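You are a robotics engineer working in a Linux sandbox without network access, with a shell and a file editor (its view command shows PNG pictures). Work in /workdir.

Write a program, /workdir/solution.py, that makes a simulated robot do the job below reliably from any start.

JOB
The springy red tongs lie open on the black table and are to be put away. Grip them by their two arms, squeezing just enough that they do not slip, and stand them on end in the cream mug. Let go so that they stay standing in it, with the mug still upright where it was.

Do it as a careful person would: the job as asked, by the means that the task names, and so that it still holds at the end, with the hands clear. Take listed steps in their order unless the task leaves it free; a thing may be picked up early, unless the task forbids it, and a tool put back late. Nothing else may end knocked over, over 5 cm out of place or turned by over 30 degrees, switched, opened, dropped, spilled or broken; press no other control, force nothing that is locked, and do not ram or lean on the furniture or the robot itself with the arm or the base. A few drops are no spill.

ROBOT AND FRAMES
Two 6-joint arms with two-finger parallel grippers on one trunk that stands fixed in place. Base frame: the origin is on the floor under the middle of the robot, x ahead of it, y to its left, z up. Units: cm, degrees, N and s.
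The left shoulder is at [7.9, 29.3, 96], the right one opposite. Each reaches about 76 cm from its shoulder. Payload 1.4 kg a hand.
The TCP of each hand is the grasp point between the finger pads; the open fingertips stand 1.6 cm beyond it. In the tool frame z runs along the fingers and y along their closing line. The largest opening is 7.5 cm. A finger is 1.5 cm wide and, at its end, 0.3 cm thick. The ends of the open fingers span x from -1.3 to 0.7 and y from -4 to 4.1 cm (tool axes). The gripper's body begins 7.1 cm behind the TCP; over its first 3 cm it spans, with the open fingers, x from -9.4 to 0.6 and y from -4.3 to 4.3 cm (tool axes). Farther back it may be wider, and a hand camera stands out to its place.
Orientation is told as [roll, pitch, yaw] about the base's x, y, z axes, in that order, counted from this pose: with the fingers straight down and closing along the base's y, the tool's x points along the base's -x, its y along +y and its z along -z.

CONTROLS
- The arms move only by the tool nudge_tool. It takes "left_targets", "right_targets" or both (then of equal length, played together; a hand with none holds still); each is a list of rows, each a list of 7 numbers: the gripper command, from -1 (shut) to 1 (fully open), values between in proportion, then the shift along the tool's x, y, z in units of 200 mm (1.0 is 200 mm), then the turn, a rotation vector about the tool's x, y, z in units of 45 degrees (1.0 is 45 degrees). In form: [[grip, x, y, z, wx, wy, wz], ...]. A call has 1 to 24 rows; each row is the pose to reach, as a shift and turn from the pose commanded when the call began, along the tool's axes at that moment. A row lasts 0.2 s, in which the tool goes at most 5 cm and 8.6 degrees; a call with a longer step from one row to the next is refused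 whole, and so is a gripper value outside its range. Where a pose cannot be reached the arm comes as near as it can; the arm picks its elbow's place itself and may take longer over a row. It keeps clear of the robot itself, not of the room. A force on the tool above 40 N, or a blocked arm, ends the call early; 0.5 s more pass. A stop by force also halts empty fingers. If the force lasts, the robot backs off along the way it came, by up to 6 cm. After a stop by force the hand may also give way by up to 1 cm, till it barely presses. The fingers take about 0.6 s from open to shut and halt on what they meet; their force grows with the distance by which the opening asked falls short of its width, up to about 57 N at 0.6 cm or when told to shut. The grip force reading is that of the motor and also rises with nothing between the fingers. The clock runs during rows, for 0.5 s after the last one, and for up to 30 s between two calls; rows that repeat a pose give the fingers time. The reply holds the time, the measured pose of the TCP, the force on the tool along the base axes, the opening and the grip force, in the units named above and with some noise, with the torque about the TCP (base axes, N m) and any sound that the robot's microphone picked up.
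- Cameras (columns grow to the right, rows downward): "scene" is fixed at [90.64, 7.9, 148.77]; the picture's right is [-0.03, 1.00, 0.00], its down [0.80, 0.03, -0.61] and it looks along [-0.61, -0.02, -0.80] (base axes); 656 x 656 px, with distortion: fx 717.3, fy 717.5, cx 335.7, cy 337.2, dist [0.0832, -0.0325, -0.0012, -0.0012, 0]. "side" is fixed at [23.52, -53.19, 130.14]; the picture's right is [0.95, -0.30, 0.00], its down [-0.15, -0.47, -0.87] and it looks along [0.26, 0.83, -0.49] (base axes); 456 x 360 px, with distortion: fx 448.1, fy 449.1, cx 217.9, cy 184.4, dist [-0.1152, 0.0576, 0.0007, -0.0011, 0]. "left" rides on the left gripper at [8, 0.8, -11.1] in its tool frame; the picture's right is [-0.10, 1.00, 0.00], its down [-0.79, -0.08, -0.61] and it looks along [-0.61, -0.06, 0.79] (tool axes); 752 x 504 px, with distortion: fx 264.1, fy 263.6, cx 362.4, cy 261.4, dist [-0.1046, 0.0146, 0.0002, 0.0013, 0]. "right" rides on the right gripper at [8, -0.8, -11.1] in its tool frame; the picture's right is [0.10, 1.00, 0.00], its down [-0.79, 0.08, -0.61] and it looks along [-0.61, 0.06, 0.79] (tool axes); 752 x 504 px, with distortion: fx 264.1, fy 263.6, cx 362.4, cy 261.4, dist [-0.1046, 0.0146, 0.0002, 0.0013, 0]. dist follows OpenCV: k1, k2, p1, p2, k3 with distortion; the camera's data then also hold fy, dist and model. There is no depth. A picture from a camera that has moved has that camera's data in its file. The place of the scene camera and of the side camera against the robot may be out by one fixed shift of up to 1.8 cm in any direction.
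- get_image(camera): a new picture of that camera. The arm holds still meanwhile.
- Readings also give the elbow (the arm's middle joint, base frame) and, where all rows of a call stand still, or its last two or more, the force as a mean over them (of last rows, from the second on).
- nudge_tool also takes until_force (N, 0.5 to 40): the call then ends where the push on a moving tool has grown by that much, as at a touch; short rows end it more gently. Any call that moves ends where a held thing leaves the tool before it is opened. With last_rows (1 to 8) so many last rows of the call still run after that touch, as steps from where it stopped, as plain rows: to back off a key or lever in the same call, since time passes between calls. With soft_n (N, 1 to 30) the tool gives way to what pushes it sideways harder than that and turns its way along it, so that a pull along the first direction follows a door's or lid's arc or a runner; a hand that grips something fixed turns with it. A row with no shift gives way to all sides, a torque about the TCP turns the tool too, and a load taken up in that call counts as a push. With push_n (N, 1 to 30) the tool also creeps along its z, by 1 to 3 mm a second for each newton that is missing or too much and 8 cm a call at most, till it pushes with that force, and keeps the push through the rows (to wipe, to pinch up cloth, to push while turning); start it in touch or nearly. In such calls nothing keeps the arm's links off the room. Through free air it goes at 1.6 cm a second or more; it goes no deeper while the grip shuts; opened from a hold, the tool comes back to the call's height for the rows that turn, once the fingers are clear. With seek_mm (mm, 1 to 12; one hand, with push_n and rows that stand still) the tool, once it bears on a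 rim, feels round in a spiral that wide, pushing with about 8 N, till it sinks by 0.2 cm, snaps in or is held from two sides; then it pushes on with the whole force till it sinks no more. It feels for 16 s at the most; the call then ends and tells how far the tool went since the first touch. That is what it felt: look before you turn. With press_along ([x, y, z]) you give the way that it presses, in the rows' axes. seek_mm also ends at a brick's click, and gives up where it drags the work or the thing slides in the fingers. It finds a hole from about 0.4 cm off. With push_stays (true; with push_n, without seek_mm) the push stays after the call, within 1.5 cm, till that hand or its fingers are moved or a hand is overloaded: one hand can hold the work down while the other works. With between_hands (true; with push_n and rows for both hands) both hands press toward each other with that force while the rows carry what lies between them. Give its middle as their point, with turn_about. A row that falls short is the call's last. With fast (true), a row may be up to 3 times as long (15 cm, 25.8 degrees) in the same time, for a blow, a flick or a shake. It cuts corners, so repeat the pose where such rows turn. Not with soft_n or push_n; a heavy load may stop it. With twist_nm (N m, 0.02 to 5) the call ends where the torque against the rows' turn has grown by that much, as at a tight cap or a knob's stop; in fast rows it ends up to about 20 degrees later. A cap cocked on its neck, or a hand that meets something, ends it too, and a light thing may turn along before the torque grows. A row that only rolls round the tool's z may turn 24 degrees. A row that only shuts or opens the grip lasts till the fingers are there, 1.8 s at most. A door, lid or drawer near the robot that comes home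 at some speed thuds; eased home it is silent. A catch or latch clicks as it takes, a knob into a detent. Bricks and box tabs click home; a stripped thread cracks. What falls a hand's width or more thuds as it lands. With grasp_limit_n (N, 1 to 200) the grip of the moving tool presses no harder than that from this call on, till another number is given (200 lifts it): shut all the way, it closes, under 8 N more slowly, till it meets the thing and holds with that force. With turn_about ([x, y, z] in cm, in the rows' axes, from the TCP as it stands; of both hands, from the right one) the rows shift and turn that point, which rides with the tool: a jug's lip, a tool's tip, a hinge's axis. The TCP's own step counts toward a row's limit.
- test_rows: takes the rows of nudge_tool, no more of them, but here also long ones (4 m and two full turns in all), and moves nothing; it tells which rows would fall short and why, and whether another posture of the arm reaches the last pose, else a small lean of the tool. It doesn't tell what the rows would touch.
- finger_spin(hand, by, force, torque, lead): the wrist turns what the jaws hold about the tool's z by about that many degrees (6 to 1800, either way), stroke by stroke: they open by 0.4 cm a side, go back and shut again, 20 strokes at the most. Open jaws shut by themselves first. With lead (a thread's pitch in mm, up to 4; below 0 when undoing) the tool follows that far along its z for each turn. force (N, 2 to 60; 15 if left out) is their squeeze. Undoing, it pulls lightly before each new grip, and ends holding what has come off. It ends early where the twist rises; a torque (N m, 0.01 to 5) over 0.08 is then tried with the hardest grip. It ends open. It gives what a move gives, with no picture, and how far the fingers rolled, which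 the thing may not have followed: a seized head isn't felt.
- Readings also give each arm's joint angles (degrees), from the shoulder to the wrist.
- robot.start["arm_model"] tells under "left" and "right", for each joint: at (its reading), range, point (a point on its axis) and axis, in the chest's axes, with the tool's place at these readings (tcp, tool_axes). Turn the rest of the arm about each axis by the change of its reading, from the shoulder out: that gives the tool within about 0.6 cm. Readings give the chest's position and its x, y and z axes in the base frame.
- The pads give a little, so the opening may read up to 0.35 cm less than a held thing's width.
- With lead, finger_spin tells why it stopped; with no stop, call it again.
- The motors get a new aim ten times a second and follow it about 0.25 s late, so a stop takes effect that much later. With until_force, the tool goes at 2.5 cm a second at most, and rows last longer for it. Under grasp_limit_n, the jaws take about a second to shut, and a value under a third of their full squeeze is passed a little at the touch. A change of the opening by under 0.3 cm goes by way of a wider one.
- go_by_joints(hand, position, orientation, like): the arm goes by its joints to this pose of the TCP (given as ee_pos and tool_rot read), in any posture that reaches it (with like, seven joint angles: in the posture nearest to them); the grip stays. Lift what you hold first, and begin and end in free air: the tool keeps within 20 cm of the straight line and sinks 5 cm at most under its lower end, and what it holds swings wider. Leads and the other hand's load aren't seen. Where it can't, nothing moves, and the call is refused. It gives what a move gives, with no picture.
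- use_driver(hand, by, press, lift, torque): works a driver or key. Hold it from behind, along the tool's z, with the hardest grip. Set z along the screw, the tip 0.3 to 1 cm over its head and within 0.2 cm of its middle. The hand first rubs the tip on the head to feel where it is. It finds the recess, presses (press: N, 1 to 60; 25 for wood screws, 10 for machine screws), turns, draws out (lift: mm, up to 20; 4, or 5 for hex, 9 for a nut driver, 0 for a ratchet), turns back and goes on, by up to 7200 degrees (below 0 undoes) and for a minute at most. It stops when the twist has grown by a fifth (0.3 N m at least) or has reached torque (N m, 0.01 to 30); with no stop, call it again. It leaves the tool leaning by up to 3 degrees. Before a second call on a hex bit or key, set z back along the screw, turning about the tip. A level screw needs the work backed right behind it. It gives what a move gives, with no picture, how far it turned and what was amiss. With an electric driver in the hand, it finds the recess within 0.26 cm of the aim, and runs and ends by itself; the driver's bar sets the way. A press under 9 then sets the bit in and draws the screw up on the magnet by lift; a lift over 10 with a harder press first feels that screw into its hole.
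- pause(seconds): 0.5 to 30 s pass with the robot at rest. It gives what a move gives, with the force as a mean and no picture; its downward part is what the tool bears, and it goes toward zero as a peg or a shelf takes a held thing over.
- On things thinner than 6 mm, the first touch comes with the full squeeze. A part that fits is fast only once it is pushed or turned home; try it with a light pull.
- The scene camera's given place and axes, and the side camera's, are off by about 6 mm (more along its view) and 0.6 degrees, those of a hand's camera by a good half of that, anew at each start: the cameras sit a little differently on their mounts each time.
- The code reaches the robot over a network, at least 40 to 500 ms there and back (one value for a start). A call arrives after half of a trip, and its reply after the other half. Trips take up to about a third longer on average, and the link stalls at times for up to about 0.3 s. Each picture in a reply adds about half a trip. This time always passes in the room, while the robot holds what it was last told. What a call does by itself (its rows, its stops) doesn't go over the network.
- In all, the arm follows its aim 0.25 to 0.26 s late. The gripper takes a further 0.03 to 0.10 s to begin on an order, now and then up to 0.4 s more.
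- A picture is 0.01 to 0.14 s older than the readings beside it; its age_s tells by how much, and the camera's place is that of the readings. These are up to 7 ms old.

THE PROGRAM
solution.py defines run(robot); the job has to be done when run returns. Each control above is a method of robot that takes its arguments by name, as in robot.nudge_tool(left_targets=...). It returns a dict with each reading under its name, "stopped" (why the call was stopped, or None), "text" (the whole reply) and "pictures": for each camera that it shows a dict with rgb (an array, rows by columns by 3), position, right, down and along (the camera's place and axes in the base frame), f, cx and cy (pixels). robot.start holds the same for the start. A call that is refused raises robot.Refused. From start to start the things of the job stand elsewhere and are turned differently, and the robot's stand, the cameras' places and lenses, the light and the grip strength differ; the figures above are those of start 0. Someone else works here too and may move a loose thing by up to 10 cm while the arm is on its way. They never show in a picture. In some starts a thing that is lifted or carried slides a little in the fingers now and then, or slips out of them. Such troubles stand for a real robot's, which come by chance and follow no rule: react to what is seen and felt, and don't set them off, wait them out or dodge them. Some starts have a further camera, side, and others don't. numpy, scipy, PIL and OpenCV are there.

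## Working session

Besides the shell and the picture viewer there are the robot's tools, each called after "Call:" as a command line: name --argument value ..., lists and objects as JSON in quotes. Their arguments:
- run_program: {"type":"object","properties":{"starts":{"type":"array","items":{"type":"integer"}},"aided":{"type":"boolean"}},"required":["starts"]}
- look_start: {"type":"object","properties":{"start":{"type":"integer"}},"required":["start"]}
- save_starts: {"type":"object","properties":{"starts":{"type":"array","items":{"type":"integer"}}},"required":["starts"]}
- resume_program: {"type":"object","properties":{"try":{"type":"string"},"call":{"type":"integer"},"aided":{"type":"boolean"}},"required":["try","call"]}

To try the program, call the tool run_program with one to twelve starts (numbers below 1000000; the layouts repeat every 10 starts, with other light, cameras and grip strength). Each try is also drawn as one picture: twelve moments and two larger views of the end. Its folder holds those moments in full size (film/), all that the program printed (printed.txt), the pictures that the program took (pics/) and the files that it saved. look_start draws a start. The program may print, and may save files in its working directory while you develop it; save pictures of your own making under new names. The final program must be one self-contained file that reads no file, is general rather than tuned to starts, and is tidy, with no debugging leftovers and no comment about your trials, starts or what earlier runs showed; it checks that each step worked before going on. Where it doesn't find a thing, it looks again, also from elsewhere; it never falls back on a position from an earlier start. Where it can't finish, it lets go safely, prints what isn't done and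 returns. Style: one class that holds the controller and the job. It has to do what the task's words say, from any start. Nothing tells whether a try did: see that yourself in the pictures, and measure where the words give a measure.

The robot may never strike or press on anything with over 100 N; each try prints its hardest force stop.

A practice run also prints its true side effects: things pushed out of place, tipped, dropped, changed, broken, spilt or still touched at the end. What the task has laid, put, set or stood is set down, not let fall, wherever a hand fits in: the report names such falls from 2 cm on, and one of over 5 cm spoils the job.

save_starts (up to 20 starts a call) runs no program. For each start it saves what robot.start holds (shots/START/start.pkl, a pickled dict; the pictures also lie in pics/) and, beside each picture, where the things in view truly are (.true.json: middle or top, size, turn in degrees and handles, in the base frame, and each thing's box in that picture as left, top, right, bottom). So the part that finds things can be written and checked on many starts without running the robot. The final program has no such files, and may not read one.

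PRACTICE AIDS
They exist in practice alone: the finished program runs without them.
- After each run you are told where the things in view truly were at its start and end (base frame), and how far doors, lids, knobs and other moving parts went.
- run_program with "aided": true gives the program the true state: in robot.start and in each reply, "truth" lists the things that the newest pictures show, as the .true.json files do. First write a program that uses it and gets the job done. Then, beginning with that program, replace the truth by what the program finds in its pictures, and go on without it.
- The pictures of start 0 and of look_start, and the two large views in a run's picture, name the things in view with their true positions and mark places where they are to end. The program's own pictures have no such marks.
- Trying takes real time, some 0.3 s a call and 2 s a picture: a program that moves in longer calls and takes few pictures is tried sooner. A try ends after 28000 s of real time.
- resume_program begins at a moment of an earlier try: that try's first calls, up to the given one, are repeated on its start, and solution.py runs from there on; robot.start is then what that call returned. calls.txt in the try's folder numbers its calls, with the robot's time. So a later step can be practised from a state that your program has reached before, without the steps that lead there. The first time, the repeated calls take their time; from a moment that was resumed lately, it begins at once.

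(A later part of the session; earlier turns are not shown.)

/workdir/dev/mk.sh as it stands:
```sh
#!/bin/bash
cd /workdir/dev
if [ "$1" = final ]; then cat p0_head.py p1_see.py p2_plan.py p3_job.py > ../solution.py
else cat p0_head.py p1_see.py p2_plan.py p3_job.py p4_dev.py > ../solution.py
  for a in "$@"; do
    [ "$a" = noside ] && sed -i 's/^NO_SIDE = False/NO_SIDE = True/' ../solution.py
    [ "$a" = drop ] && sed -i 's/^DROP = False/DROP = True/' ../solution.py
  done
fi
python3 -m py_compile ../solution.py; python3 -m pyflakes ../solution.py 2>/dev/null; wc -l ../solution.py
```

```bash
cd /workdir/dev && cat p2_plan.py && cat p4_dev.py
```

```text
# ---------------------------------------------------------------- the arms

JOINTS = [0, 1, 3, 4, 5, 6]   # the third of the seven readings is a fixed joint
FINGERS_DOWN = np.diag([-1.0, 1.0, -1.0])
HAND_CAMERA = np.array([8, 0, -11.1])

# Balls (x, y, z, radius) in the tool frame that cover the open fingers, the gripper and its camera.
HAND_BALLS = np.array(
    [[x, side * y, z, r] for side in (-1, 1) for x, y, z, r in
     ((-0.7, 3.4, -1.2, 1.2), (-1.5, 3.8, -3.8, 2.0), (-1.8, 4.4, -7.0, 2.4), (-6.8, 3.6, -8.0, 2.6))]
    + [[-4.4, 0, -9.5, 4.2], [-4.4, 0, -13.5, 3.8], [-4.4, 0, -17, 4.0], [3.5, 0, -12, 1.5], [8.5, 0, -11.9, 2.2]])
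TONGS_BALLS = np.array([[s, 0, 0, 1.5] for s in (-1, 3, 12, 15, TONGS_LENGTH - 1.4)])


def make_arm(start, hand):
    """An arm's joint axes and link lengths from the robot's own model of it."""
    model = start["arm_model"][hand]
    chest = np.array(start["chest position"], float), np.array(start["chest axes"], float).T
    axes = np.array(model["axis"])[JOINTS] @ chest[1].T
    low, high = np.array(model["range"])[JOINTS].T
    arm = SimpleNamespace(
        side=1 if hand == "left" else -1, at=np.array(model["at"])[JOINTS], low=low, high=high,
        axes=axes / np.linalg.norm(axes, axis=1, keepdims=True),
        points=place(np.array(model["point"])[JOINTS], chest),
        tool=chain(chest, (model["tcp"], Rotation.from_matrix(np.array(model["tool_axes"]).T).as_matrix())))
    (tcp, _), (base, shoulder, elbow, wrist, swivel, _) = forward(arm, np.array([0, 0, 90, 0, 90, 0.0]))
    forearm = wrist - elbow
    arm.base, arm.shoulder = base, np.array([shoulder[0] - base[0], shoulder[2]])
    arm.upper, arm.fore = elbow[2] - shoulder[2], np.hypot(forearm[0], forearm[2])
    arm.crook = np.arctan2(forearm[2], forearm[0])
    arm.wrist, arm.grasp = swivel[0] - wrist[0], np.array([wrist[2] - tcp[2], 0, tcp[0] - swivel[0]])
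    return arm


def forward(arm, angles):
    """The tool's pose and a point on each joint's axis, for one set of joint angles or a stack."""
    pose, points = (np.zeros(angles.shape[:-1] + (3,)), np.eye(3)), []
    for k, (axis, point) in enumerate(zip(arm.axes, arm.points)):
        points.append(chain(pose, (point, np.eye(3)))[0])
        twist = spin((angles[..., k, None] - arm.at[k]) * axis)
        pose = chain(pose, (point - twist @ point, twist))
    return chain(pose, arm.tool), np.stack(points, -2)


def backward(arm, pose):
    """Joint angles for a tool pose or a stack, and their slack: degrees to spare, below 0 if out of reach."""
    position, rotation = pose
    fingers, closing = rotation[..., 2], rotation[..., 1]
    centre = position - rotation @ arm.grasp - arm.base * [1, 1, 0]
    azimuth = np.arctan2(centre[..., 1], centre[..., 0])
    outward = np.stack([np.cos(azimuth), np.sin(azimuth), 0 * azimuth], -1)
    across = np.cross(UP, outward)
    pitch = np.arctan2((fingers * outward).sum(-1), fingers[..., 2])
    out = (centre * outward).sum(-1) - arm.wrist * np.sin(pitch) - arm.shoulder[0]
    high = centre[..., 2] - arm.wrist * np.cos(pitch) - arm.shoulder[1]
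    span = np.hypot(out, high)
    bend = np.arccos(np.clip((span ** 2 - arm.upper ** 2 - arm.fore ** 2) / (2 * arm.upper * arm.fore), -1, 1))
    lift = np.arctan2(out, high) - np.arctan2(arm.fore * np.sin(bend), arm.upper + arm.fore * np.cos(bend))
    sideways = (fingers * across).sum(-1)
    level = across - sideways[..., None] * fingers
    roll = np.arctan2((np.cross(level, closing) * fingers).sum(-1), (level * closing).sum(-1))
    angles = np.degrees(np.stack([
        -arm.side * azimuth, lift, bend + arm.crook, (pitch - lift - bend - arm.crook + np.pi) % (2 * np.pi) - np.pi,
        np.pi / 2 + arm.side * np.arcsin(np.clip(sideways, -1, 1)), -arm.side * roll], -1))
    slack = np.minimum(angles - arm.low, arm.high - angles) - [0, 0, 0, 0, 15, 0]
    return angles, np.minimum(slack.min(-1), 6 * (arm.upper + arm.fore - span))


def arm_balls(arm, angles, load=None):
    """Centres and radii of balls that cover an arm, and tongs that lie at `load` in its tool frame."""
    tool, points = forward(arm, angles)
    shoulder, elbow, wrist, swivel, flange = (points[..., k, :] for k in range(1, 6))
    links = [a + share * (b - a) for a, b in ((shoulder, elbow), (elbow, wrist)) for share in (0.25, 0.5, 0.75, 1)]
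    motor = swivel + 0.5 * (swivel - (flange - 3.5 * tool[1][..., 2]))
    hand = HAND_BALLS if load is None else np.vstack(
        [HAND_BALLS, np.c_[place(TONGS_BALLS[:, :3], load), TONGS_BALLS[:, 3]]])
    return (np.concatenate([np.stack(links + [motor], -2), place(hand[:, :3], tool)], -2),
            np.r_[[4.8] * len(links), 3.6, hand[:, 3]])


def room_gap(balls, mug):
    """Least gap between balls and the table, the robot's stand and the mug."""
    centres, radii = balls
    gaps = np.minimum(centres[..., 2] - TABLE_Z, np.hypot(np.maximum(centres[..., 0] - 14, 0),
                                                          np.maximum(centres[..., 2] - 90, 0)))
    if mug is not None:
        for out, radius, top in ((0, MUG_RADIUS, MUG_HEIGHT), (MUG_HANDLE_REACH - 1.5, 1.5, MUG_HEIGHT - 0.8)):
            middle = mug.xy + out * turn("z", mug.handle)[:2, 0]
            beside = np.linalg.norm(centres[..., :2] - middle, axis=-1) - radius
            gaps = np.minimum(gaps, np.hypot(np.maximum(beside, 0), np.maximum(centres[..., 2] - TABLE_Z - top, 0)))
    return (gaps - radii).min(-1)


def ball_gap(balls, others):
    """Least gap between balls (or each set in a stack of them) and one set of other balls."""
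    apart = np.linalg.norm(balls[0][..., None, :] - others[0], axis=-1)
    return (apart - balls[1][:, None] - others[1]).min((-1, -2))


# ---------------------------------------------------------------- planning

HOVER = 11.0         # the hand looks at the tongs from this far back
RIM_GAP = 6.0        # heads over the rim as they are carried there; the soft arm hangs lower
RETREAT = 8.0        # the open hand draws back this far from the standing tongs
LOOSE_OPENING = 5.4  # fingers this far apart are clear of the open tongs


def strain(arm, pose, mug, least_slack=6.0, least_gap=0.4):
    """Cost of each pose in a stack: low with joint travel and room to spare, infinite if it won't do."""
    angles, slack = backward(arm, pose)
    cost, fits = np.full(slack.shape, np.inf), slack > least_slack
    if fits.any():
        gap = room_gap(arm_balls(arm, angles[fits]), mug)
        cost[fits] = np.where(gap > least_gap, 3 * np.exp(-slack[fits] / 9) + 3 * np.exp(-np.maximum(gap, 0)), np.inf)
    return cost


def ready_opening(bank):
    """The fingers' opening as they go down round the arms: narrower if the hand leans, to spare the table."""
    return np.interp(np.abs(bank), [0, 20], [7.0, LOOSE_OPENING])


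def grip_pose(facing, pitch, bank):
    """The tool's pose in the tongs' frame for a grip across the two arms.

    facing is 1 with the hand's camera towards the heads, -1 with it towards the hinge.
    pitch points the fingers towards the heads; bank leans the hand to one side.
    """
    rotation = turn("zyx", 90 + 90 * np.asarray(facing), -np.asarray(pitch), bank) @ FINGERS_DOWN
    tip = place(np.array([[-1.0, 0, 1.6], [0.4, 0, 1.6]]), (np.zeros(3), rotation))
    lowest = tip[..., 2].min(-1) - ready_opening(bank) / 2 * np.abs(rotation[..., 2, 1])
    back = (0.4 - TONGS_HALF_HEIGHT - lowest) / -rotation[..., 2, 2]
    return [GRIP_AT, 0, 0] + 0.3 * rotation[..., 0] - back[..., None] * rotation[..., 2], rotation


def upright(xy, heading, lean, height):
    """Pose of tongs, heads down on the mug's axis and so high over the table."""
    rotation = turn("yz", 90 + np.asarray(lean), heading)
    return np.r_[xy, TABLE_Z + height] - (TONGS_LENGTH - 3) * rotation[..., 0] + 3 * UP, rotation


def withdrawn(pose):
    """A tool's pose after it has left the standing tongs: level backwards and a little up."""
    level = pose[1][..., 2] * [1, 1, 0]
    return shifted(pose, -RETREAT * level / np.linalg.norm(level, axis=-1, keepdims=True) + 1.5 * UP)


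def plan_stand(arm, grip, mug, least_slack=6.0, heading=None):
    """The best way to stand tongs, held at `grip`, in the mug: cost, heading and lean."""
    options = grid(np.arange(0, 360, 6.0), [-8, -4, 0, 4, 8])
    low = chain(upright(mug.xy, *options.T, MUG_FLOOR), grip)
    cost = (strain(arm, low, mug, least_slack) + 0.012 * options[:, 1] ** 2
            + 0.5 * strain(arm, shifted(low, (MUG_HEIGHT + RIM_GAP) * UP), mug, least_slack)
            + 0.3 * strain(arm, withdrawn(low), mug, 2.0))
    radial = mug.xy - arm.base[:2]
    cost += 1.2 * (1 - low[1][:, :2, 2] @ radial / np.linalg.norm(radial) / np.linalg.norm(low[1][:, :2, 2], axis=1))
    if heading is not None:
        cost += np.abs((options[:, 0] - heading + 180) % 360 - 180) / 15
    best = cost.argmin()
    return SimpleNamespace(cost=cost[best], heading=options[best, 0], lean=options[best, 1])


def grip_cost(arm, tongs, options, mug, least_slack=6.0):
    """Cost of each grip (facing, pitch, bank) on lying tongs, or of one grip on a stack of them."""
    facing, pitch, bank = np.moveaxis(np.asarray(options, float), -1, 0)
    tool = chain(tongs, grip_pose(facing, pitch, bank))
    return (strain(arm, tool, mug, least_slack, 0.0) + 0.3 * strain(arm, backed(tool, HOVER), mug, 2.0)
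            + (bank / 13) ** 2 + (pitch / 30) ** 2)


def plan_rest(arms, hand, grip, mug, table, near):
    """Where this hand had best lay the tongs down so that either can then take them to the mug."""
    spots = grid(np.arange(table.edge + 6, table.edge + 25, 3), np.arange(-28, 29, 4), np.arange(0, 360, 15.0))
    rotation = turn("z", spots[:, 2])
    rest = np.c_[spots[:, :2], np.full(len(spots), TABLE_Z + TONGS_HALF_HEIGHT)] - GRIP_AT * rotation[..., 0], rotation
    footprint = place(grid(np.arange(-2, 22, 3.0), [-3, 3], [0]), rest)[..., :2]
    free = (footprint[..., 0].min(1) > table.edge + 3) & (np.linalg.norm(footprint - mug.xy, axis=-1).min(1) > 9)
    if len(table.taken):
        free &= cKDTree(table.taken).query(footprint)[0].min(1) > 5
    spots, rest = spots[free], (rest[0][free], rest[1][free])
    if not len(spots):
        return SimpleNamespace(cost=np.inf)
    tool = chain(rest, grip)
    cost = (strain(arms[hand], tool, mug, 6.0, 0.0) + 0.3 * strain(arms[hand], backed(tool, HOVER), mug, 2.0)
            + np.linalg.norm(spots[:, :2] - near[:2], axis=1) / 30)
    onward = np.full(len(spots), np.inf)
    for (name, arm), pitch in product(arms.items(), (5, 10, 15, 20)):
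        stand = plan_stand(arm, grip_pose(1, pitch, 0), mug).cost
        for bank in (-10, 0, 10) if np.isfinite(stand) else ():
            onward = np.minimum(onward, stand + grip_cost(arm, rest, (1, pitch, bank), mug, 12.0) + 0.2 * (name != hand))
    best = (cost + onward).argmin()
    return SimpleNamespace(cost=cost[best] + onward[best], pose=(rest[0][best], rest[1][best]))


def plan_pick(arms, tongs, mug, table, least_slack=6.0, hands=("left", "right")):
    """The best hand and grip: straight to the mug if that is comfortable, else by way of a rest."""
    options = grid([1, -1], np.arange(-45, 46, 5), np.arange(-20, 21, 5))
    costs = {hand: grip_cost(arms[hand], tongs, options, mug, least_slack) for hand in hands}
    plans = [SimpleNamespace(cost=np.inf)]
    for hand, pitch in product(hands, range(0, 31, 5)):
        cost = np.where((options[:, 0] == 1) & (options[:, 1] == pitch), costs[hand], np.inf)
        if np.isfinite(cost.min()):
            stand = plan_stand(arms[hand], grip_pose(1, pitch, 0), mug)
            plans.append(SimpleNamespace(cost=cost.min() + stand.cost, hand=hand, grip=options[cost.argmin()], direct=True))
    if min(plan.cost for plan in plans) > 7:
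        for hand, facing in product(hands, (1, -1)):
            cost = np.where(options[:, 0] == facing, costs[hand], np.inf)
            if np.isfinite(cost.min()):
                grip = options[cost.argmin()]
                rest = plan_rest(arms, hand, grip_pose(facing, grip[1], 0), mug, table, tongs[0])
                plans.append(SimpleNamespace(cost=cost.min() + rest.cost + 1.5, hand=hand, grip=grip, direct=False))
    best = min(plans, key=lambda plan: plan.cost)
    return best if np.isfinite(best.cost) else None


def plan_watch(arm, mug, busy, seen_from):
    """A pose from which a free hand's camera sees the mug past the other arm's balls, and from a new side."""
    bearing, away, high = grid(np.arange(0, 360, 8.0), [30, 35, 41, 48, 58], [19, 25, 31]).T
    foot = standing(mug.xy)[0]
    eye = foot - away[:, None] * turn("z", bearing)[..., 0] + high[:, None] * UP
    dip = np.degrees(np.arctan2(high, away - MUG_RADIUS)) - 2
    rotation = turn("yz", dip - 90, bearing) @ FINGERS_DOWN
    pose = eye - rotation @ HAND_CAMERA, rotation
    cost, angles = strain(arm, pose, mug, 5.0, 4.0), backward(arm, pose)[0]
    cost[pose[0][:, 0] > mug.xy[0] + 2] = np.inf
    for k in np.flatnonzero(np.isfinite(cost)):
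        sight = np.vstack([np.linspace(eye[k], foot + z * UP, 20)[:-2] for z in (6, 11, 16)])
        hidden = max(0.0, 1.5 - ball_gap((sight, np.zeros(len(sight))), busy))
        gap = ball_gap(arm_balls(arm, angles[k]), busy)
        cost[k] += hidden + 3 * np.exp(-gap / 4) if gap > 4 else np.inf
    cost += 1.5 * ((bearings(eye, mug.xy) @ bearings(seen_from, mug.xy).T) ** 2).sum(1)
    cost += 3 * np.exp(-np.linalg.norm(eye[:, None] - seen_from, axis=-1) / 10).sum(1)
    best = (cost + away / 15 + np.abs(high - 25) / 20).argmin()
    return (pose[0][best], pose[1][best]) if np.isfinite(cost[best]) else None


def plan_route(arm, start, goal, mug, other, load=None):
    """Joint angles along a clear way from start to goal, above the mug's height but for its ends; or None."""
    def gaps(way):
        centres, radii = balls = arm_balls(arm, way, load)
        return np.c_[room_gap(balls, mug), ball_gap(balls, other) - 1,
                     (centres[..., 2] - radii).min(-1) - TABLE_Z - MUG_HEIGHT + 2]

    share = np.linspace(0, 1, 61)[:, None]
    straight = start + share * (goal - start)
    first, last = gaps(straight[[0, -1]])
    climb = np.array([8, 8, 30])
    needed = np.minimum([5, 3, 5], np.minimum(first + climb * share, last + climb * (1 - share)) - 0.4)
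    for raised, tucked, swung in sorted(product((0, 6, 12, 20, 30, 45), (0, 25), (0, 15, 30)), key=sum):
        for arch in (np.sin(np.pi * share), np.minimum(1, 5 * np.minimum(share, 1 - share))):
            way = np.clip(straight + arch * [-swung, -raised - tucked, tucked, 0, 0, 0], arm.low, arm.high)
            if (gaps(way) >= needed).all():
                return way
    return None


def apart(one, other):
    """How far the farther end of the tongs lies from its place in another pose."""
    ends = np.array([[0, 0, 0], [TONGS_LENGTH, 0, 0]])
    return np.linalg.norm(place(ends, one) - place(ends, other), axis=1).max()


def as_read(pose, error):
    """What the readings say when a hand with this error truly has the pose."""
    return pose[0] - error[:3], spin(error[3:]).T @ pose[1]


def as_true(pose, error):
    """The pose that a hand with this error truly has when the readings say this."""
    return pose[0] + error[:3], spin(error[3:]) @ pose[1]


# ---- development hooks
np.set_printoptions(precision=2, suppress=True, linewidth=200)
import time as _time
NO_SIDE = False
DROP = False
_J = [None]
def _truth():
    T = _J[0].truth
    if not T: return None, None
    t = [x for x in T if x['name'] == 'tongs']; m = [x for x in T if x['name'] == 'mug']
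    return (t[0] if t else None), (m[0] if m else None)
def _tt():
    t, m = _truth(); s = ''
    if t: s += f" | T h{t['handles'][0]} yaw {t['yaw']} tilt {t['tilt']} z{t['foot_top_z']}"
    if m:
        y = np.radians(m['yaw']); mc = np.array(m['centre'][:2]) - 1.85 * np.array([np.cos(y), np.sin(y)]); s += f" M {mc} tilt {m['tilt']}"
        if t: s += f" rel {np.array(t['handles'][0][:2]) - mc}"
    return s
import pickle as _pickle
_mo, _ml, _pp, _pr = measure_over_mug, measure_lying_tongs, plan_pick, plan_route
_print = print
def print(*a):
    with open('log.txt', 'a') as f: _print(*a, file=f)
    if str(a[0]).startswith(('Done', 'Not')): _print(*a, _J[0].notes)
def measure_over_mug(mug, guess, opening, doubt=1.0):
    r = _mo(mug, guess, opening, doubt)
    _pickle.dump(dict(pics=[(v.pic, v.tcp, v.origin) for v in mug.views], xy=mug.xy, errors=mug.errors, guess=guess, opening=opening, doubt=doubt, truth=_truth()), open(f'over_{_J[0].n:03d}.pkl', 'wb'))
    if r is None: _J[0].held and _J[0].notes.append('unseen'); print(f'   over #{_J[0].n}: none', len(mug.views), _tt())
    else:
        h = place(np.array([[7.1, 0, 0]]), r.pose)[0]; t, m = _truth(); e = ''
        if t and m:
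            y = np.radians(m['yaw']); mc = np.array(m['centre'][:2]) - 1.85 * np.array([np.cos(y), np.sin(y)])
            d = np.array(t['handles'][0]) - np.r_[mc - mug.xy, 0] - h; d = d @ r.pose[1]
            side = 7.1 * np.tan(np.radians(6.6 - opening)); d[1] = np.sign(d[1]) * (abs(d[1]) - side); e = f'ERR {d}'
            if np.linalg.norm(d) > 1 and _J[0].held: _J[0].notes.append(f'err{np.linalg.norm(d):.1f}')
        print(f'   over #{_J[0].n}: sh {r.shares} two {int(r.two_sided)} ht {r.height:.2f} aside {r.aside:.2f} tilt {r.tilt:.1f} {e}', _tt())
    ims = []
    for cam in map(corrected, mug.views, r.errors if r else mug.errors):
        xy = np.vstack([outline(cam, p, pose)[1] for p, pose in [(tongs_parts(opening), r.pose if r else guess), (MUG_PARTS, standing(mug.xy))]])
        c = (xy.max(0) + xy.min(0)) / 2; sc = 300 * 0.8 / np.ptp(xy, axis=0).max()
        im = cv2.warpAffine(cam.rgb[:, :, ::-1].copy(), np.array([[sc, 0, 150 - sc * c[0]], [0, sc, 150 - sc * c[1]]]), (300, 300), flags=cv2.INTER_CUBIC)
        for p in (xy - c) * sc + 150: cv2.circle(im, tuple(int(v) for v in p.round()), 0, (0, 255, 0) if r else (255, 255, 0), -1)
        ims.append(im)
    cv2.imwrite(f'over_{_J[0].n:03d}.png', np.hstack(ims[:4]))
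    return r
def measure_lying_tongs(view, near=None):
    r = _ml(view, near)
    if near is not None:
        if r is None: print(f'   lying #{_J[0].n}: none', _tt())
        else: print(f'   lying #{_J[0].n}: h {place(np.array([[7.1, 0, 0]]), r.pose)[0]} yaw {spin_of(r.pose[1])[2]:.1f} one {int(r.on_one_arm)} sh {r.share:.2f} {r.count} err {r.error}', _tt())
    return r
def plan_pick(*a, **k):
    r = _pp(*a, **k); print('   plan', None if r is None else (r.hand, r.grip.tolist(), r.direct, round(float(r.cost), 1))); return r
def plan_route(*a, **k):
    r = _pr(*a, **k)
    if r is None: _J[0].notes.append('noroute'); print('   NO ROUTE', a[1], a[2])
    return r
_mv = make_view
def make_view(picture, tcp=None):
    v = _mv(picture, tcp); v.rgb = np.asarray(picture['rgb']); v.pic = dict(picture); return v
class _Robot:
    def __init__(s, r): s.r = r; s.start = r.start; s.Refused = r.Refused
    def nudge_tool(s, **k):
        J = _J[0]; key = next(iter(k))
        if DROP and J.holding() and key.startswith(J.held.hand) and len(k) == 1 and len(k[key]) > 5 and k[key][-1][0] == -1 and 'DROP' not in J.notes and len(k[key]) > 12 and J.rng.random() < 0.8:
            rows = k[key][:J.rng.integers(2, len(k[key]))]; J.notes.append('DROP'); J.n += 1
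            r = s.r.nudge_tool(**{key: rows + [[0.1] + rows[-1][1:]] * (1 if len(rows) > 21 else 2)}); J.n += 1
            r = s.r.nudge_tool(**{key: [[-1, 0, 0, 0, 0, 0, 0]] * 3}); print('   DROP', J.n, r[J.held.hand + '_ee_pos'], r[J.held.hand + '_tool_rot'], r[J.held.hand + '_opening'])
            return {**r, 'stopped': 'dropped'}
        _J[0].n += 1; r = s.r.nudge_tool(**k)
        if r['stopped']: _J[0].notes.append('stop'); print(f'   STOP #{_J[0].n}', r['stopped'], [r[h + '_opening'] for h in OTHER])
        return r
    def get_image(s, **k):
        _J[0].n += 1; r = s.r.get_image(**k)
        if r.get('truth'):
            new = {x['name'] for x in r['truth']}; _J[0].truth = list(r['truth']) + [x for x in _J[0].truth or [] if x['name'] not in new]
        return r
_play = TongsJob.play
def play(self, hand, poses, openings=None, **options):
    r = _play(self, hand, poses, openings, **options)
    d = self.aim[hand][0] - self.pose(hand)[0]; a = spin_of(self.aim[hand][1] @ self.pose(hand)[1].T)
    if options: self.sq = options['grasp_limit_n']; print('      shut', self.sq, self.readings['time_s'], self.readings[hand + '_opening'], self.readings[hand + '_grip_force'], self.readings[hand + '_contact_force'], self.pose(hand)[0])
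    if not r or np.linalg.norm(d) > 3.6 or np.linalg.norm(a) > 7: self.notes.append('short'); print(f'   SHORT #{self.n}', len(poses), d, a, self.angles(hand), self.readings['stopped'])
    return r
TongsJob.play = play
def _wrap(name):
    f = getattr(TongsJob, name)
    def g(self, *a, **k):
        r = f(self, *a, **k); R = self.readings
        print(f"{name} #{self.n} t{R['time_s']:.0f} ->", r if r is None or isinstance(r, (bool, np.bool_)) else 'ok', 'op', [R[h + '_opening'] for h in OTHER], 'gf', [R[h + '_grip_force'] for h in OTHER])
        if name == 'shut': self.notes.append(f"{self.sq:.0f}:{R[a[0] + '_opening']}/{R[a[0] + '_grip_force']}N")
        elif name in ('lay_down', 'watch') or not r: self.notes.append(name)
        return r
    setattr(TongsJob, name, g)
_reach = TongsJob.reach
def reach(self, hand, pose, **k):
    n0 = self.n; r = _reach(self, hand, pose, **k)
    print(f'      reach #{self.n} x{self.n - n0} z {pose[0][2]:.1f} miss {self.pose(hand)[0] - pose[0]} lead {self.aim[hand][0] - self.pose(hand)[0]} F {self.readings[hand + "_contact_force"]} op {self.readings[hand + "_opening"]}')
    return r
TongsJob.reach = reach
for _n in ('survey', 'approach', 'straddle', 'shut', 'pick_up', 'lay_down', 'carry_to_mug', 'lower_into_mug', 'stand_in_mug', 'watch', 'note_loss', 'tip_onto_edge'): _wrap(_n)
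def run(robot):
    job = TongsJob(_Robot(robot)); _J[0] = job; job.n = 0; job.rng = np.random.default_rng(int(robot.start['pictures']['scene']['rgb'].sum())); job.notes = []; job.truth = robot.start.get('truth')
    if NO_SIDE and 'side' in job.cameras: job.cameras.remove('side')
    job.run()
    print('mounts', [MOUNT_SHIFTS[job.mount[h].argmax()] for h in OTHER])
```

```bash
cd /workdir/dev && ./mk.sh drop && grep -n "^DROP\|^NO_SIDE" ../solution.py; cat lg.sh; ls /workdir; ls /workdir/tries 2>/dev/null | tail -5
```

```text
1312 ../solution.py
1210:NO_SIDE = False
1211:DROP = True
#!/bin/bash
# lg.sh run [first last]
sed -e 's/ M \[.*tilt [0-9]* rel/ rel/' -e 's/  */ /g' /workdir/runs/$1*/log.txt | cut -c1-${W:-190} | sed -n "${2:-1},${3:-400}p"
__pycache__
dev
m0.png
m1.png
m2.png
pics
runs
shots
show.py
show2.py
solution.py
start0
```

Call:
run_program --starts '[43,45,46,50,51,52,53,54,57,58]' --aided true

```text
start 43: the program ran to its end; ended at 157 s after 106 calls; force stops 0; side effects: none; picture: runs/014_start43/film.png
truly, at the start (base frame, cm): tongs middle [50.5, 13.2, 77.5], turned 48.0 degrees; used mug top [63.1, -7.3, 76.7], turned 160.0 degrees; mug middle [61.4, -6.7, 80.7], turned 160.0 degrees
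truly, at the end (base frame, cm): tongs middle [62.3, -6.6, 86.9], turned 24.0 degrees; used mug top [63.1, -7.3, 76.7], turned 160.0 degrees
truly, parts that move: syrup pump slides from 0 (shut) to 13 (open) mm: -0 at the start, -0 to -0 on the way, -0 at the end; scale tare button slides from 0 (shut) to 2 (open) mm: -0 at the start, -0 to -0 on the way, -0 at the end; scale power button slides from 0 (shut) to 2 (open) mm: -0 at the start, -0 to -0 on the way, -0 at the end
Done: the tongs stand in the mug. ['straddle', 'pick_up', '11:1.25/11.3N', 'DROP', 'short', 'lay_down', 'note_loss', 'stand_in_mug', '12:1.29/8.3N', 'watch']

start 45: the program ran to its end; ended at 156 s after 102 calls; force stops 0; side effects: none; picture: runs/014_start45/film.png
truly, at the start (base frame, cm): tongs middle [60.1, 12.8, 77.5], turned -121.0 degrees; used mug top [44.4, -13.8, 76.7], turned -151.0 degrees; mug middle [42.8, -14.7, 80.7], turned -151.0 degrees; stalk end middle [70.2, 24.8, 76.1], turned 60.0 degrees; leaf crumb middle [72.2, 31.0, 76.1], turned -40.0 degrees
truly, at the end (base frame, cm): tongs middle [45.4, -13.3, 86.9], turned 49.0 degrees; used mug top [44.4, -13.8, 76.7], turned -151.0 degrees; mug middle [42.8, -14.7, 80.7], turned -151.0 degrees
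truly, parts that move: scale tare button slides from 0 (shut) to 2 (open) mm: -0 at the start, -0 to -0 on the way, -0 at the end; scale power button slides from 0 (shut) to 2 (open) mm: -0 at the start, -0 to -0 on the way, -0 at the end; syrup pump slides from 0 (shut) to 13 (open) mm: -0 at the start, -0 to -0 on the way, -0 at the end
Done: the tongs stand in the mug. ['straddle', 'pick_up', '10:1.28/13.0N', 'DROP', 'short', 'lay_down', 'note_loss', 'stand_in_mug', '11:1.33/13.1N', 'watch']

start 46: the program ran to its end; ended at 158 s after 94 calls; force stops 0; side effects: none; picture: runs/014_start46/film.png
truly, at the start (base frame, cm): tongs middle [54.1, 16.0, 77.5], turned 144.0 degrees; used mug top [57.5, 0.3, 76.7], turned -51.0 degrees; mug middle [58.6, -1.1, 80.7], turned -51.0 degrees
truly, at the end (base frame, cm): tongs middle [57.2, -0.8, 87.0], turned 149.0 degrees; used mug top [57.5, 0.3, 76.7], turned -51.0 degrees
truly, parts that move: syrup pump slides from 0 (shut) to 13 (open) mm: -0 at the start, -0 to -0 on the way, -0 at the end; scale tare button slides from 0 (shut) to 2 (open) mm: -0 at the start, -0 to -0 on the way, -0 at the end; scale power button slides from 0 (shut) to 2 (open) mm: -0 at the start, -0 to -0 on the way, -0 at the end
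Done: the tongs stand in the mug. ['12:1.3/7.6N', 'DROP', 'short', 'lay_down', 'note_loss', 'stand_in_mug', '11:1.35/7.0N', 'watch', 'watch']

start 50: the program ran to its end; ended at 82 s after 55 calls; force stops 0; side effects: none; picture: runs/014_start50/film.png
truly, at the start (base frame, cm): tongs middle [45.7, 6.9, 77.5], turned 53.0 degrees; used mug top [65.8, 4.1, 76.7], turned -97.0 degrees; mug middle [65.6, 2.3, 80.7], turned -97.0 degrees; leaf crumb middle [71.5, 22.0, 76.1], turned 30.0 degrees; stalk end middle [70.2, 29.8, 76.1], turned 60.0 degrees; small screw lid middle [71.0, -14.0, 76.7], turned -90.0 degrees
truly, at the end (base frame, cm): tongs middle [65.4, 3.2, 87.0], turned -129.0 degrees; used mug top [65.8, 4.1, 76.7], turned -97.0 degrees
truly, parts that move: scale tare button slides from 0 (shut) to 2 (open) mm: -0 at the start, -0 to -0 on the way, -0 at the end; scale power button slides from 0 (shut) to 2 (open) mm: -0 at the start, -0 to -0 on the way, -0 at the end; syrup pump slides from 0 (shut) to 13 (open) mm: -0 at the start, -0 to -0 on the way, -0 at the end
Done: the tongs stand in the mug. ['11:1.31/11.4N', 'watch']

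start 51: the program ran to its end; ended at 142 s after 89 calls; force stops 0; side effects: none; picture: runs/014_start51/film.png
truly, at the start (base frame, cm): tongs middle [58.2, 11.5, 77.5], turned 173.0 degrees; mug middle [58.0, -6.9, 80.7], turned -149.0 degrees; small screw lid middle [66.0, -19.0, 76.7], turned -90.0 degrees; stalk end middle [65.2, 24.8, 76.1], turned 60.0 degrees; leaf crumb middle [66.5, 17.0, 76.1], turned 30.0 degrees; leaf crumb middle [70.0, 7.0, 76.1], turned -80.0 degrees; open packing jar middle [72.5, -26.5, 81.2], turned -75.0 degrees
truly, at the end (base frame, cm): tongs middle [58.7, -6.8, 86.9], turned 89.0 degrees; used mug top [59.5, -6.0, 76.7], turned -149.0 degrees; stalk end middle [65.2, 24.8, 76.1], turned 60.0 degrees; mug middle [57.9, -7.0, 80.7], turned -149.0 degrees; small screw lid middle [66.0, -19.0, 76.7], turned -90.0 degrees
truly, parts that move: scale tare button slides from 0 (shut) to 2 (open) mm: -0 at the start, -0 to -0 on the way, -0 at the end; scale power button slides from 0 (shut) to 2 (open) mm: -0 at the start, -0 to -0 on the way, -0 at the end; syrup pump slides from 0 (shut) to 13 (open) mm: -0 at the start, -0 to -0 on the way, -0 at the end
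Done: the tongs stand in the mug. ['11:1.3/10.0N', 'DROP', 'short', 'lay_down', 'note_loss', 'stand_in_mug', '11:1.32/9.3N', 'watch']

start 52: the program ran to its end; ended at 196 s after 133 calls; force stops 0; side effects: none; picture: runs/014_start52/film.png
truly, at the start (base frame, cm): tongs middle [57.3, -2.6, 77.5], turned -78.0 degrees; used mug top [60.6, -20.8, 76.7], turned -77.0 degrees; mug middle [61.0, -22.6, 80.7], turned -77.0 degrees
truly, at the end (base frame, cm): tongs middle [59.9, -21.6, 86.9], turned 141.0 degrees; used mug top [60.6, -20.8, 76.7], turned -77.0 degrees; mug middle [61.0, -22.6, 80.7], turned -77.0 degrees
truly, parts that move: scale tare button slides from 0 (shut) to 2 (open) mm: -0 at the start, -0 to -0 on the way, -0 at the end; scale power button slides from 0 (shut) to 2 (open) mm: -0 at the start, -0 to -0 on the way, -0 at the end; syrup pump slides from 0 (shut) to 13 (open) mm: -0 at the start, -0 to -0 on the way, -0 at the end
Done: the tongs stand in the mug. ['13:1.48/15.9N', 'DROP', 'short', 'carry_to_mug', 'lower_into_mug', 'note_loss', 'stand_in_mug', '12:1.3/14.7N', 'lay_down', '12:1.32/12.5N', 'watch']

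start 53: the program ran to its end; ended at 160 s after 100 calls; force stops 0; side effects: none; picture: runs/014_start53/film.png
truly, at the start (base frame, cm): tongs middle [50.5, 13.2, 77.5], turned 48.0 degrees; used mug top [63.1, -7.3, 76.7], turned 160.0 degrees; mug middle [61.4, -6.7, 80.7], turned 160.0 degrees
truly, at the end (base frame, cm): tongs middle [62.5, -8.3, 86.9], turned -30.0 degrees; used mug top [63.1, -7.3, 76.7], turned 160.0 degrees
truly, parts that move: scale tare button slides from 0 (shut) to 2 (open) mm: -0 at the start, -0 to -0 on the way, -0 at the end; scale power button slides from 0 (shut) to 2 (open) mm: -0 at the start, -0 to -0 on the way, -0 at the end; syrup pump slides from 0 (shut) to 13 (open) mm: -0 at the start, -0 to -0 on the way, -0 at the end
Done: the tongs stand in the mug. ['11:1.32/12.5N', 'DROP', 'short', 'carry_to_mug', 'lower_into_mug', 'note_loss', 'stand_in_mug', 'straddle', 'pick_up', '11:1.29/12.3N', 'watch']

start 54: the program ran to its end; ended at 189 s after 102 calls; force stops 0; side effects: none; picture: runs/014_start54/film.png
truly, at the start (base frame, cm): tongs middle [59.7, 13.9, 77.5], turned 93.0 degrees; used mug top [63.1, -6.9, 76.7], turned -69.0 degrees; mug middle [63.7, -8.6, 80.7], turned -69.0 degrees; stalk end middle [70.2, 19.8, 76.1], turned 60.0 degrees; leaf crumb middle [71.5, 12.0, 76.1], turned 30.0 degrees
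truly, at the end (base frame, cm): tongs middle [62.7, -8.0, 86.9], turned 74.0 degrees; used mug top [63.1, -6.9, 76.7], turned -69.0 degrees
truly, parts that move: scale tare button slides from 0 (shut) to 2 (open) mm: -0 at the start, -0 to -0 on the way, -0 at the end; scale power button slides from 0 (shut) to 2 (open) mm: -0 at the start, -0 to -0 on the way, -0 at the end; syrup pump slides from 0 (shut) to 13 (open) mm: -0 at the start, -0 to -0 on the way, -0 at the end
Done: the tongs stand in the mug. ['straddle', 'pick_up', '10:1.3/9.1N', 'DROP', 'short', 'carry_to_mug', 'lower_into_mug', 'note_loss', 'stand_in_mug', '11:1.3/7.1N', 'watch']

start 57: the program ran to its end; ended at 143 s after 103 calls; force stops 0; side effects: none; picture: runs/014_start57/film.png
truly, at the start (base frame, cm): tongs middle [44.9, 11.7, 77.5], turned -158.0 degrees; used mug top [40.9, -2.3, 76.7], turned -129.0 degrees; mug middle [39.8, -3.7, 80.7], turned -129.0 degrees; small screw lid middle [66.0, -19.0, 76.7], turned -90.0 degrees; stalk end middle [65.2, 24.8, 76.1], turned 60.0 degrees
truly, at the end (base frame, cm): tongs middle [39.9, -2.7, 86.9], turned 94.0 degrees; used mug top [40.9, -2.3, 76.7], turned -129.0 degrees; mug middle [39.8, -3.7, 80.7], turned -129.0 degrees; stalk end middle [65.2, 24.8, 76.1], turned 60.0 degrees; small screw lid middle [66.0, -19.0, 76.7], turned -90.0 degrees
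truly, parts that move: scale tare button slides from 0 (shut) to 2 (open) mm: -0 at the start, -0 to -0 on the way, -0 at the end; scale power button slides from 0 (shut) to 2 (open) mm: -0 at the start, -0 to -0 on the way, -0 at the end
Done: the tongs stand in the mug. ['straddle', 'pick_up', '11:1.31/14.1N', 'DROP', 'short', 'carry_to_mug', 'lower_into_mug', 'note_loss', 'stand_in_mug', '11:1.31/13.4N', 'watch']

start 58: the program ran to its end; ended at 179 s after 118 calls; force stops 0; side effects: none; picture: runs/014_start58/film.png
truly, at the start (base frame, cm): tongs middle [45.4, 11.1, 77.5], turned -147.0 degrees; used mug top [47.4, -10.9, 76.7], turned -136.0 degrees; mug middle [46.1, -12.2, 80.7], turned -136.0 degrees
truly, at the end (base frame, cm): tongs middle [48.3, -10.3, 86.9], turned 55.0 degrees; used mug top [47.4, -10.9, 76.7], turned -136.0 degrees; mug middle [46.1, -12.2, 80.7], turned -136.0 degrees
truly, parts that move: scale tare button slides from 0 (shut) to 2 (open) mm: -0 at the start, -0 to -0 on the way, -0 at the end; scale power button slides from 0 (shut) to 2 (open) mm: -0 at the start, -0 to -0 on the way, -0 at the end
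Done: the tongs stand in the mug. ['11:1.31/14.2N', 'DROP', 'short', 'carry_to_mug', 'lower_into_mug', 'note_loss', 'stand_in_mug', '11:1.29/9.2N', 'lay_down', '11:1.29/9.4N', 'watch']
```

```bash
cd /workdir/dev && W=170 ./lg.sh 014_start43 | grep -v "^ shut\|^ reach" | head -70
```

```text
survey #4 t0 -> True op [7.48, 7.5] gf [0.0, 0.0]
 plan ('left', [1, 15, 0], True, 1.6)
 lying #11: h [49.69 9.91 77.5 ] yaw 43.4 one 0 sh 0.97 143 err [ 0.01 0.01 -0.59 -1.73 2.25 0.4 ] | T h[49.7, 10.7, 77.5] yaw 48.0 tilt 0 z[76.0, 79.0] rel [-13.44 18.03
approach #11 t12 -> ok op [7.01, 7.5] gf [0.0, 0.1]
 lying #14: h [48.87 16.12 77.5 ] yaw 17.3 one 0 sh 0.82 108 err [-0.01 0.01 -0.13 -5.65 0.06 -0.09] | T h[48.2, 17.1, 77.5] yaw 22.0 tilt 0 z[76.0, 79.0] rel [-14.94 24.
straddle #14 t17 -> False op [7.01, 7.5] gf [0.1, 0.0]
pick_up #15 t20 -> False op [7.01, 7.5] gf [0.0, 0.1]
survey #19 t20 -> True op [7.01, 7.5] gf [0.0, 0.1]
 plan ('left', [-1, 10, 0], False, 4.3)
 lying #25: h [48.35 16.23 77.5 ] yaw 18.3 one 0 sh 0.96 139 err [ 0.01 0.01 -0.2 -5.76 -0.3 0.36] | T h[48.2, 17.1, 77.5] yaw 22.0 tilt 0 z[76.0, 79.0] rel [-14.94 24.43
approach #25 t29 -> ok op [7.01, 7.5] gf [0.1, 0.1]
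 lying #28: h [48.1 16.84 77.5 ] yaw 17.6 one 0 sh 0.93 132 err [ 0. -0.01 -0.08 -1.15 0.98 0.06] | T h[48.2, 17.1, 77.5] yaw 22.0 tilt 0 z[76.0, 79.0] rel [-14.94 24.43]
 lying #32: h [48.16 16.95 77.5 ] yaw 17.9 one 0 sh 0.92 123 err [-0. -0. 0.08 -2.09 1.33 -0.02] | T h[48.2, 17.1, 77.5] yaw 22.0 tilt 0 z[76.0, 79.0] rel [-14.94 24.43]
straddle #32 t37 -> True op [7.01, 7.5] gf [0.0, 0.0]
shut #37 t47 -> None op [1.25, 7.5] gf [11.3, 0.0]
pick_up #38 t50 -> True op [1.25, 7.5] gf [10.9, 0.1]
 DROP 44 [47.94, 20.05, 96.75] [4.4, -16.1, -33.0] 0.0
 SHORT #44 27 [0. 0. 0.] [0. 0. 0.] [ 14.8 29.6 69.5 64.2 89.2 -17.5] dropped
lay_down #44 t60 -> None op [0.0, 7.5] gf [0.0, 0.1]
note_loss #46 t64 -> None op [5.42, 7.5] gf [0.0, 0.0]
 over #51: none 3 | T h[44.1, 16.5, 77.1] yaw -42.0 tilt 177 z[75.2, 79.2] rel [-19.04 23.83]
 over #51: none 3 | T h[44.1, 16.5, 77.1] yaw -42.0 tilt 177 z[75.2, 79.2] rel [-19.04 23.83]
 over #51: none 3 | T h[44.1, 16.5, 77.1] yaw -42.0 tilt 177 z[75.2, 79.2] rel [-19.04 23.83]
 over #51: none 3 | T h[44.1, 16.5, 77.1] yaw -42.0 tilt 177 z[75.2, 79.2] rel [-19.04 23.83]
stand_in_mug #51 t66 -> False op [5.42, 7.5] gf [0.0, 0.0]
survey #55 t66 -> True op [5.42, 7.5] gf [0.0, 0.0]
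 plan ('right', [1, 0, 20], True, 5.5)
 lying #61: h [43.17 18.82 77.5 ] yaw -44.0 one 0 sh 0.97 148 err [ 0. -0.02 -1.2 -1.32 2.03 0.09] | T h[44.1, 16.5, 77.1] yaw -42.0 tilt 177 z[75.2, 79.2] rel [-19.04 23
approach #61 t90 -> ok op [5.42, 5.38] gf [0.2, 0.1]
 lying #63: h [43.13 18.68 77.5 ] yaw -43.9 one 0 sh 0.98 146 err [ 0. 0. -1.09 -1.41 1.69 -0.01] | T h[44.1, 16.5, 77.1] yaw -42.0 tilt 177 z[75.2, 79.2] rel [-19.04 23.
 lying #67: h [43.39 18.43 77.5 ] yaw -43.9 one 0 sh 0.94 123 err [-0. 0. -1.05 -1.89 1.69 0.01] | T h[44.1, 16.5, 77.1] yaw -42.0 tilt 177 z[75.2, 79.2] rel [-19.04 23.8
straddle #67 t97 -> True op [5.42, 5.4] gf [0.0, 0.0]
shut #71 t105 -> None op [5.42, 1.29] gf [0.1, 8.3]
pick_up #72 t107 -> True op [5.42, 1.29] gf [0.0, 8.5]
watch #79 t120 -> None op [7.5, 1.28] gf [0.2, 8.2]
carry_to_mug #79 t120 -> ok op [7.5, 1.28] gf [0.2, 8.2]
 over #82: sh [0.31 0.89 0.61] two 1 ht 11.99 aside 1.61 tilt 7.7 ERR [-0.01 0.09 0.15] | T h[66.5, -7.1, 100.5] yaw -96.0 tilt 98 z[87.6, 108.6] rel [3.36 0.23]
 over #87: sh [0.26 0.62 0.62] two 1 ht 12.40 aside 0.08 tilt 4.0 ERR [-0.02 -0.08 0.33] | T h[64.2, -7.9, 101.0] yaw -71.0 tilt 93 z[88.2, 109.1] rel [ 1.06 -0.57]
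 over #93: sh [0.31 0.58 0.34] two 1 ht 3.63 aside 0.39 tilt 4.2 ERR [0.09 0.02 0.11] | T h[64.0, -8.0, 92.1] yaw -67.0 tilt 93 z[79.2, 100.1] rel [ 0.86 -0.67]
 over #97: sh [0.28 0.57 0.05] two 1 ht 0.73 aside 0.64 tilt 3.2 ERR [-0.23 0.07 -0.33] | T h[64.1, -7.5, 89.5] yaw -65.0 tilt 94 z[76.6, 97.6] rel [ 0.96 -0.17]
lower_into_mug #97 t136 -> ok op [7.5, 1.29] gf [0.0, 8.0]
 over #106: sh [0.47 0.61 0.48] two 1 ht 0.32 aside 0.24 tilt 0.9 ERR [-0.29 -0.02 0.02] | T h[63.1, -7.3, 89.2] yaw 24.0 tilt 90 z[76.7, 97.1] rel [-0.04 0.03]
stand_in_mug #106 t156 -> True op [7.5, 7.45] gf [0.0, 0.2]
Done: the tongs stand in the mug.
mounts [array([ 0.2, -0.1, -0.1]), array([-0.3, 0. , 0.2])]
```

```bash
cd /workdir/dev && for s in 45 46 51 52 53 54 57 58; do echo "== $s"; W=150 ./lg.sh 014_start$s | grep -A7 "DROP" | grep -v "^ shut\|^ reach"; done
```

```text
== 45
 DROP 42 [50.06, 15.86, 98.64] [10.1, -28.0, -65.3] 0.01
 SHORT #42 31 [0. 0. 0.] [0. 0. 0.] [ 16.6 24.8 74.8 53.7 76.6 -42.9] dropped
lay_down #42 t55 -> None op [0.01, 7.52] gf [44.9, 0.0]
note_loss #44 t59 -> None op [5.41, 7.52] gf [0.0, 0.1]
 over #49: none 4 | T h[58.5, 17.4, 77.5] yaw 96.0 tilt 180 z[76.0, 79.0] rel [14.08 31.2 ]
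 over #49: none 4 | T h[58.5, 17.4, 77.5] yaw 96.0 tilt 180 z[76.0, 79.0] rel [14.08 31.2 ]
 over #49: none 4 | T h[58.5, 17.4, 77.5] yaw 96.0 tilt 180 z[76.0, 79.0] rel [14.08 31.2 ]
== 46
 DROP 32 [48.79, 23.62, 94.83] [9.2, -20.5, -84.6] 0.0
 SHORT #32 17 [0. 0. 0.] [0. 0. 0.] [ 7.1 25.4 80.5 60.1 72.4 -73.6] dropped
lay_down #32 t44 -> None op [0.0, 7.52] gf [0.0, 0.0]
note_loss #34 t49 -> None op [5.37, 7.52] gf [0.1, 0.1]
 over #39: none 4 | T h[42.1, 21.8, 77.5] yaw 73.0 tilt 0 z[76.0, 79.0] rel [-15.34 21.46]
 over #39: none 4 | T h[42.1, 21.8, 77.5] yaw 73.0 tilt 0 z[76.0, 79.0] rel [-15.34 21.46]
 over #39: none 4 | T h[42.1, 21.8, 77.5] yaw 73.0 tilt 0 z[76.0, 79.0] rel [-15.34 21.46]
== 51
 DROP 30 [44.78, 21.95, 89.18] [2.5, -28.4, -87.7] 0.0
 SHORT #30 22 [0. 0. 0.] [0. 0. 0.] [ 6.1 24.4 95. 53.4 62.4 -79.1] dropped
lay_down #30 t40 -> None op [0.0, 7.49] gf [29.3, 0.1]
note_loss #32 t45 -> None op [5.4, 7.49] gf [0.0, 0.2]
 over #37: none 4 | T h[43.2, 20.3, 77.5] yaw 90.0 tilt 0 z[76.0, 79.0] rel [-16.39 26.25]
 over #37: none 4 | T h[43.2, 20.3, 77.5] yaw 90.0 tilt 0 z[76.0, 79.0] rel [-16.39 26.25]
 over #37: none 4 | T h[43.2, 20.3, 77.5] yaw 90.0 tilt 0 z[76.0, 79.0] rel [-16.39 26.25]
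== 52
 DROP 35 [56.94, -6.46, 106.35] [-44.5, -35.9, 93.8] 0.0
 SHORT #35 29 [0. 0. 0.] [0. 0. 0.] [ 26.1 24.5 72.9 28.2 83.1 -49. ] dropped
carry_to_mug #35 t42 -> None op [7.52, 0.0] gf [0.0, 0.0]
lower_into_mug #35 t42 -> None op [7.52, 0.0] gf [0.0, 0.0]
note_loss #37 t47 -> None op [7.52, 5.44] gf [0.1, 0.0]
 over #42: none 4 | T h[63.6, 11.7, 77.5] yaw -55.0 tilt 0 z[76.0, 79.0] rel [ 3.02 32.5 ]
 over #42: none 4 | T h[63.6, 11.7, 77.5] yaw -55.0 tilt 0 z[76.0, 79.0] rel [ 3.02 32.5 ]
== 53
 DROP 30 [48.69, 9.15, 87.08] [2.5, 17.0, -133.3] 0.01
 SHORT #30 33 [0. 0. 0.] [0. 0. 0.] [ 36.9 42.7 75.6 57.1 106.6 -97.5] dropped
carry_to_mug #30 t46 -> None op [0.01, 7.51] gf [32.2, 0.1]
lower_into_mug #30 t46 -> None op [0.01, 7.51] gf [32.2, 0.1]
note_loss #32 t51 -> None op [5.43, 7.51] gf [0.0, 0.1]
 over #37: none 3 | T h[47.1, 9.2, 77.5] yaw 49.0 tilt 0 z[76.0, 79.0] rel [-16.04 16.53]
 over #37: none 3 | T h[47.1, 9.2, 77.5] yaw 49.0 tilt 0 z[76.0, 79.0] rel [-16.04 16.53]
== 54
 DROP 45 [59.38, 18.31, 89.43] [21.3, -0.3, -88.5] 0.04
 SHORT #45 27 [0. 0. 0.] [0. 0. 0.] [ 18.8 50.4 55.4 53.9 96.9 -70.9] dropped
carry_to_mug #45 t70 -> None op [0.04, 7.49] gf [29.5, 0.1]
lower_into_mug #45 t70 -> None op [0.04, 7.49] gf [29.5, 0.1]
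note_loss #47 t76 -> None op [5.4, 7.49] gf [0.0, 0.0]
 over #52: none 3 | T h[61.8, 16.3, 77.5] yaw 89.0 tilt 0 z[76.0, 79.0] rel [-1.24 23.17]
 over #52: none 3 | T h[61.8, 16.3, 77.5] yaw 89.0 tilt 0 z[76.0, 79.0] rel [-1.24 23.17]
== 57
 DROP 43 [53.28, 13.44, 89.63] [-15.3, -4.4, 23.9] 0.01
 SHORT #43 28 [0. 0. 0.] [0. 0. 0.] [13.1 52.1 49.4 65.7 80.5 37.5] dropped
carry_to_mug #43 t49 -> None op [0.01, 7.52] gf [0.5, 0.1]
lower_into_mug #43 t49 -> None op [0.01, 7.52] gf [0.5, 0.1]
note_loss #45 t54 -> None op [5.4, 7.52] gf [0.0, 0.1]
 over #50: none 3 | T h[54.9, 15.3, 77.5] yaw -145.0 tilt 0 z[76.0, 79.0] rel [13.94 17.56]
 over #50: none 3 | T h[54.9, 15.3, 77.5] yaw -145.0 tilt 0 z[76.0, 79.0] rel [13.94 17.56]
== 58
 DROP 30 [50.45, 6.28, 97.75] [-27.3, -26.5, 12.2] 0.01
 SHORT #30 28 [0. 0. 0.] [0. 0. 0.] [22.7 27. 78.1 38.4 81.4 31.2] dropped
carry_to_mug #30 t42 -> None op [0.01, 7.53] gf [12.9, 0.1]
lower_into_mug #30 t42 -> None op [0.01, 7.53] gf [12.9, 0.1]
note_loss #32 t47 -> None op [5.4, 7.53] gf [0.0, 0.0]
 over #37: none 3 | T h[60.3, 12.9, 77.5] yaw -154.0 tilt 180 z[76.0, 79.0] rel [12.87 23.81]
 over #37: none 3 | T h[60.3, 12.9, 77.5] yaw -154.0 tilt 180 z[76.0, 79.0] rel [12.87 23.81]
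```

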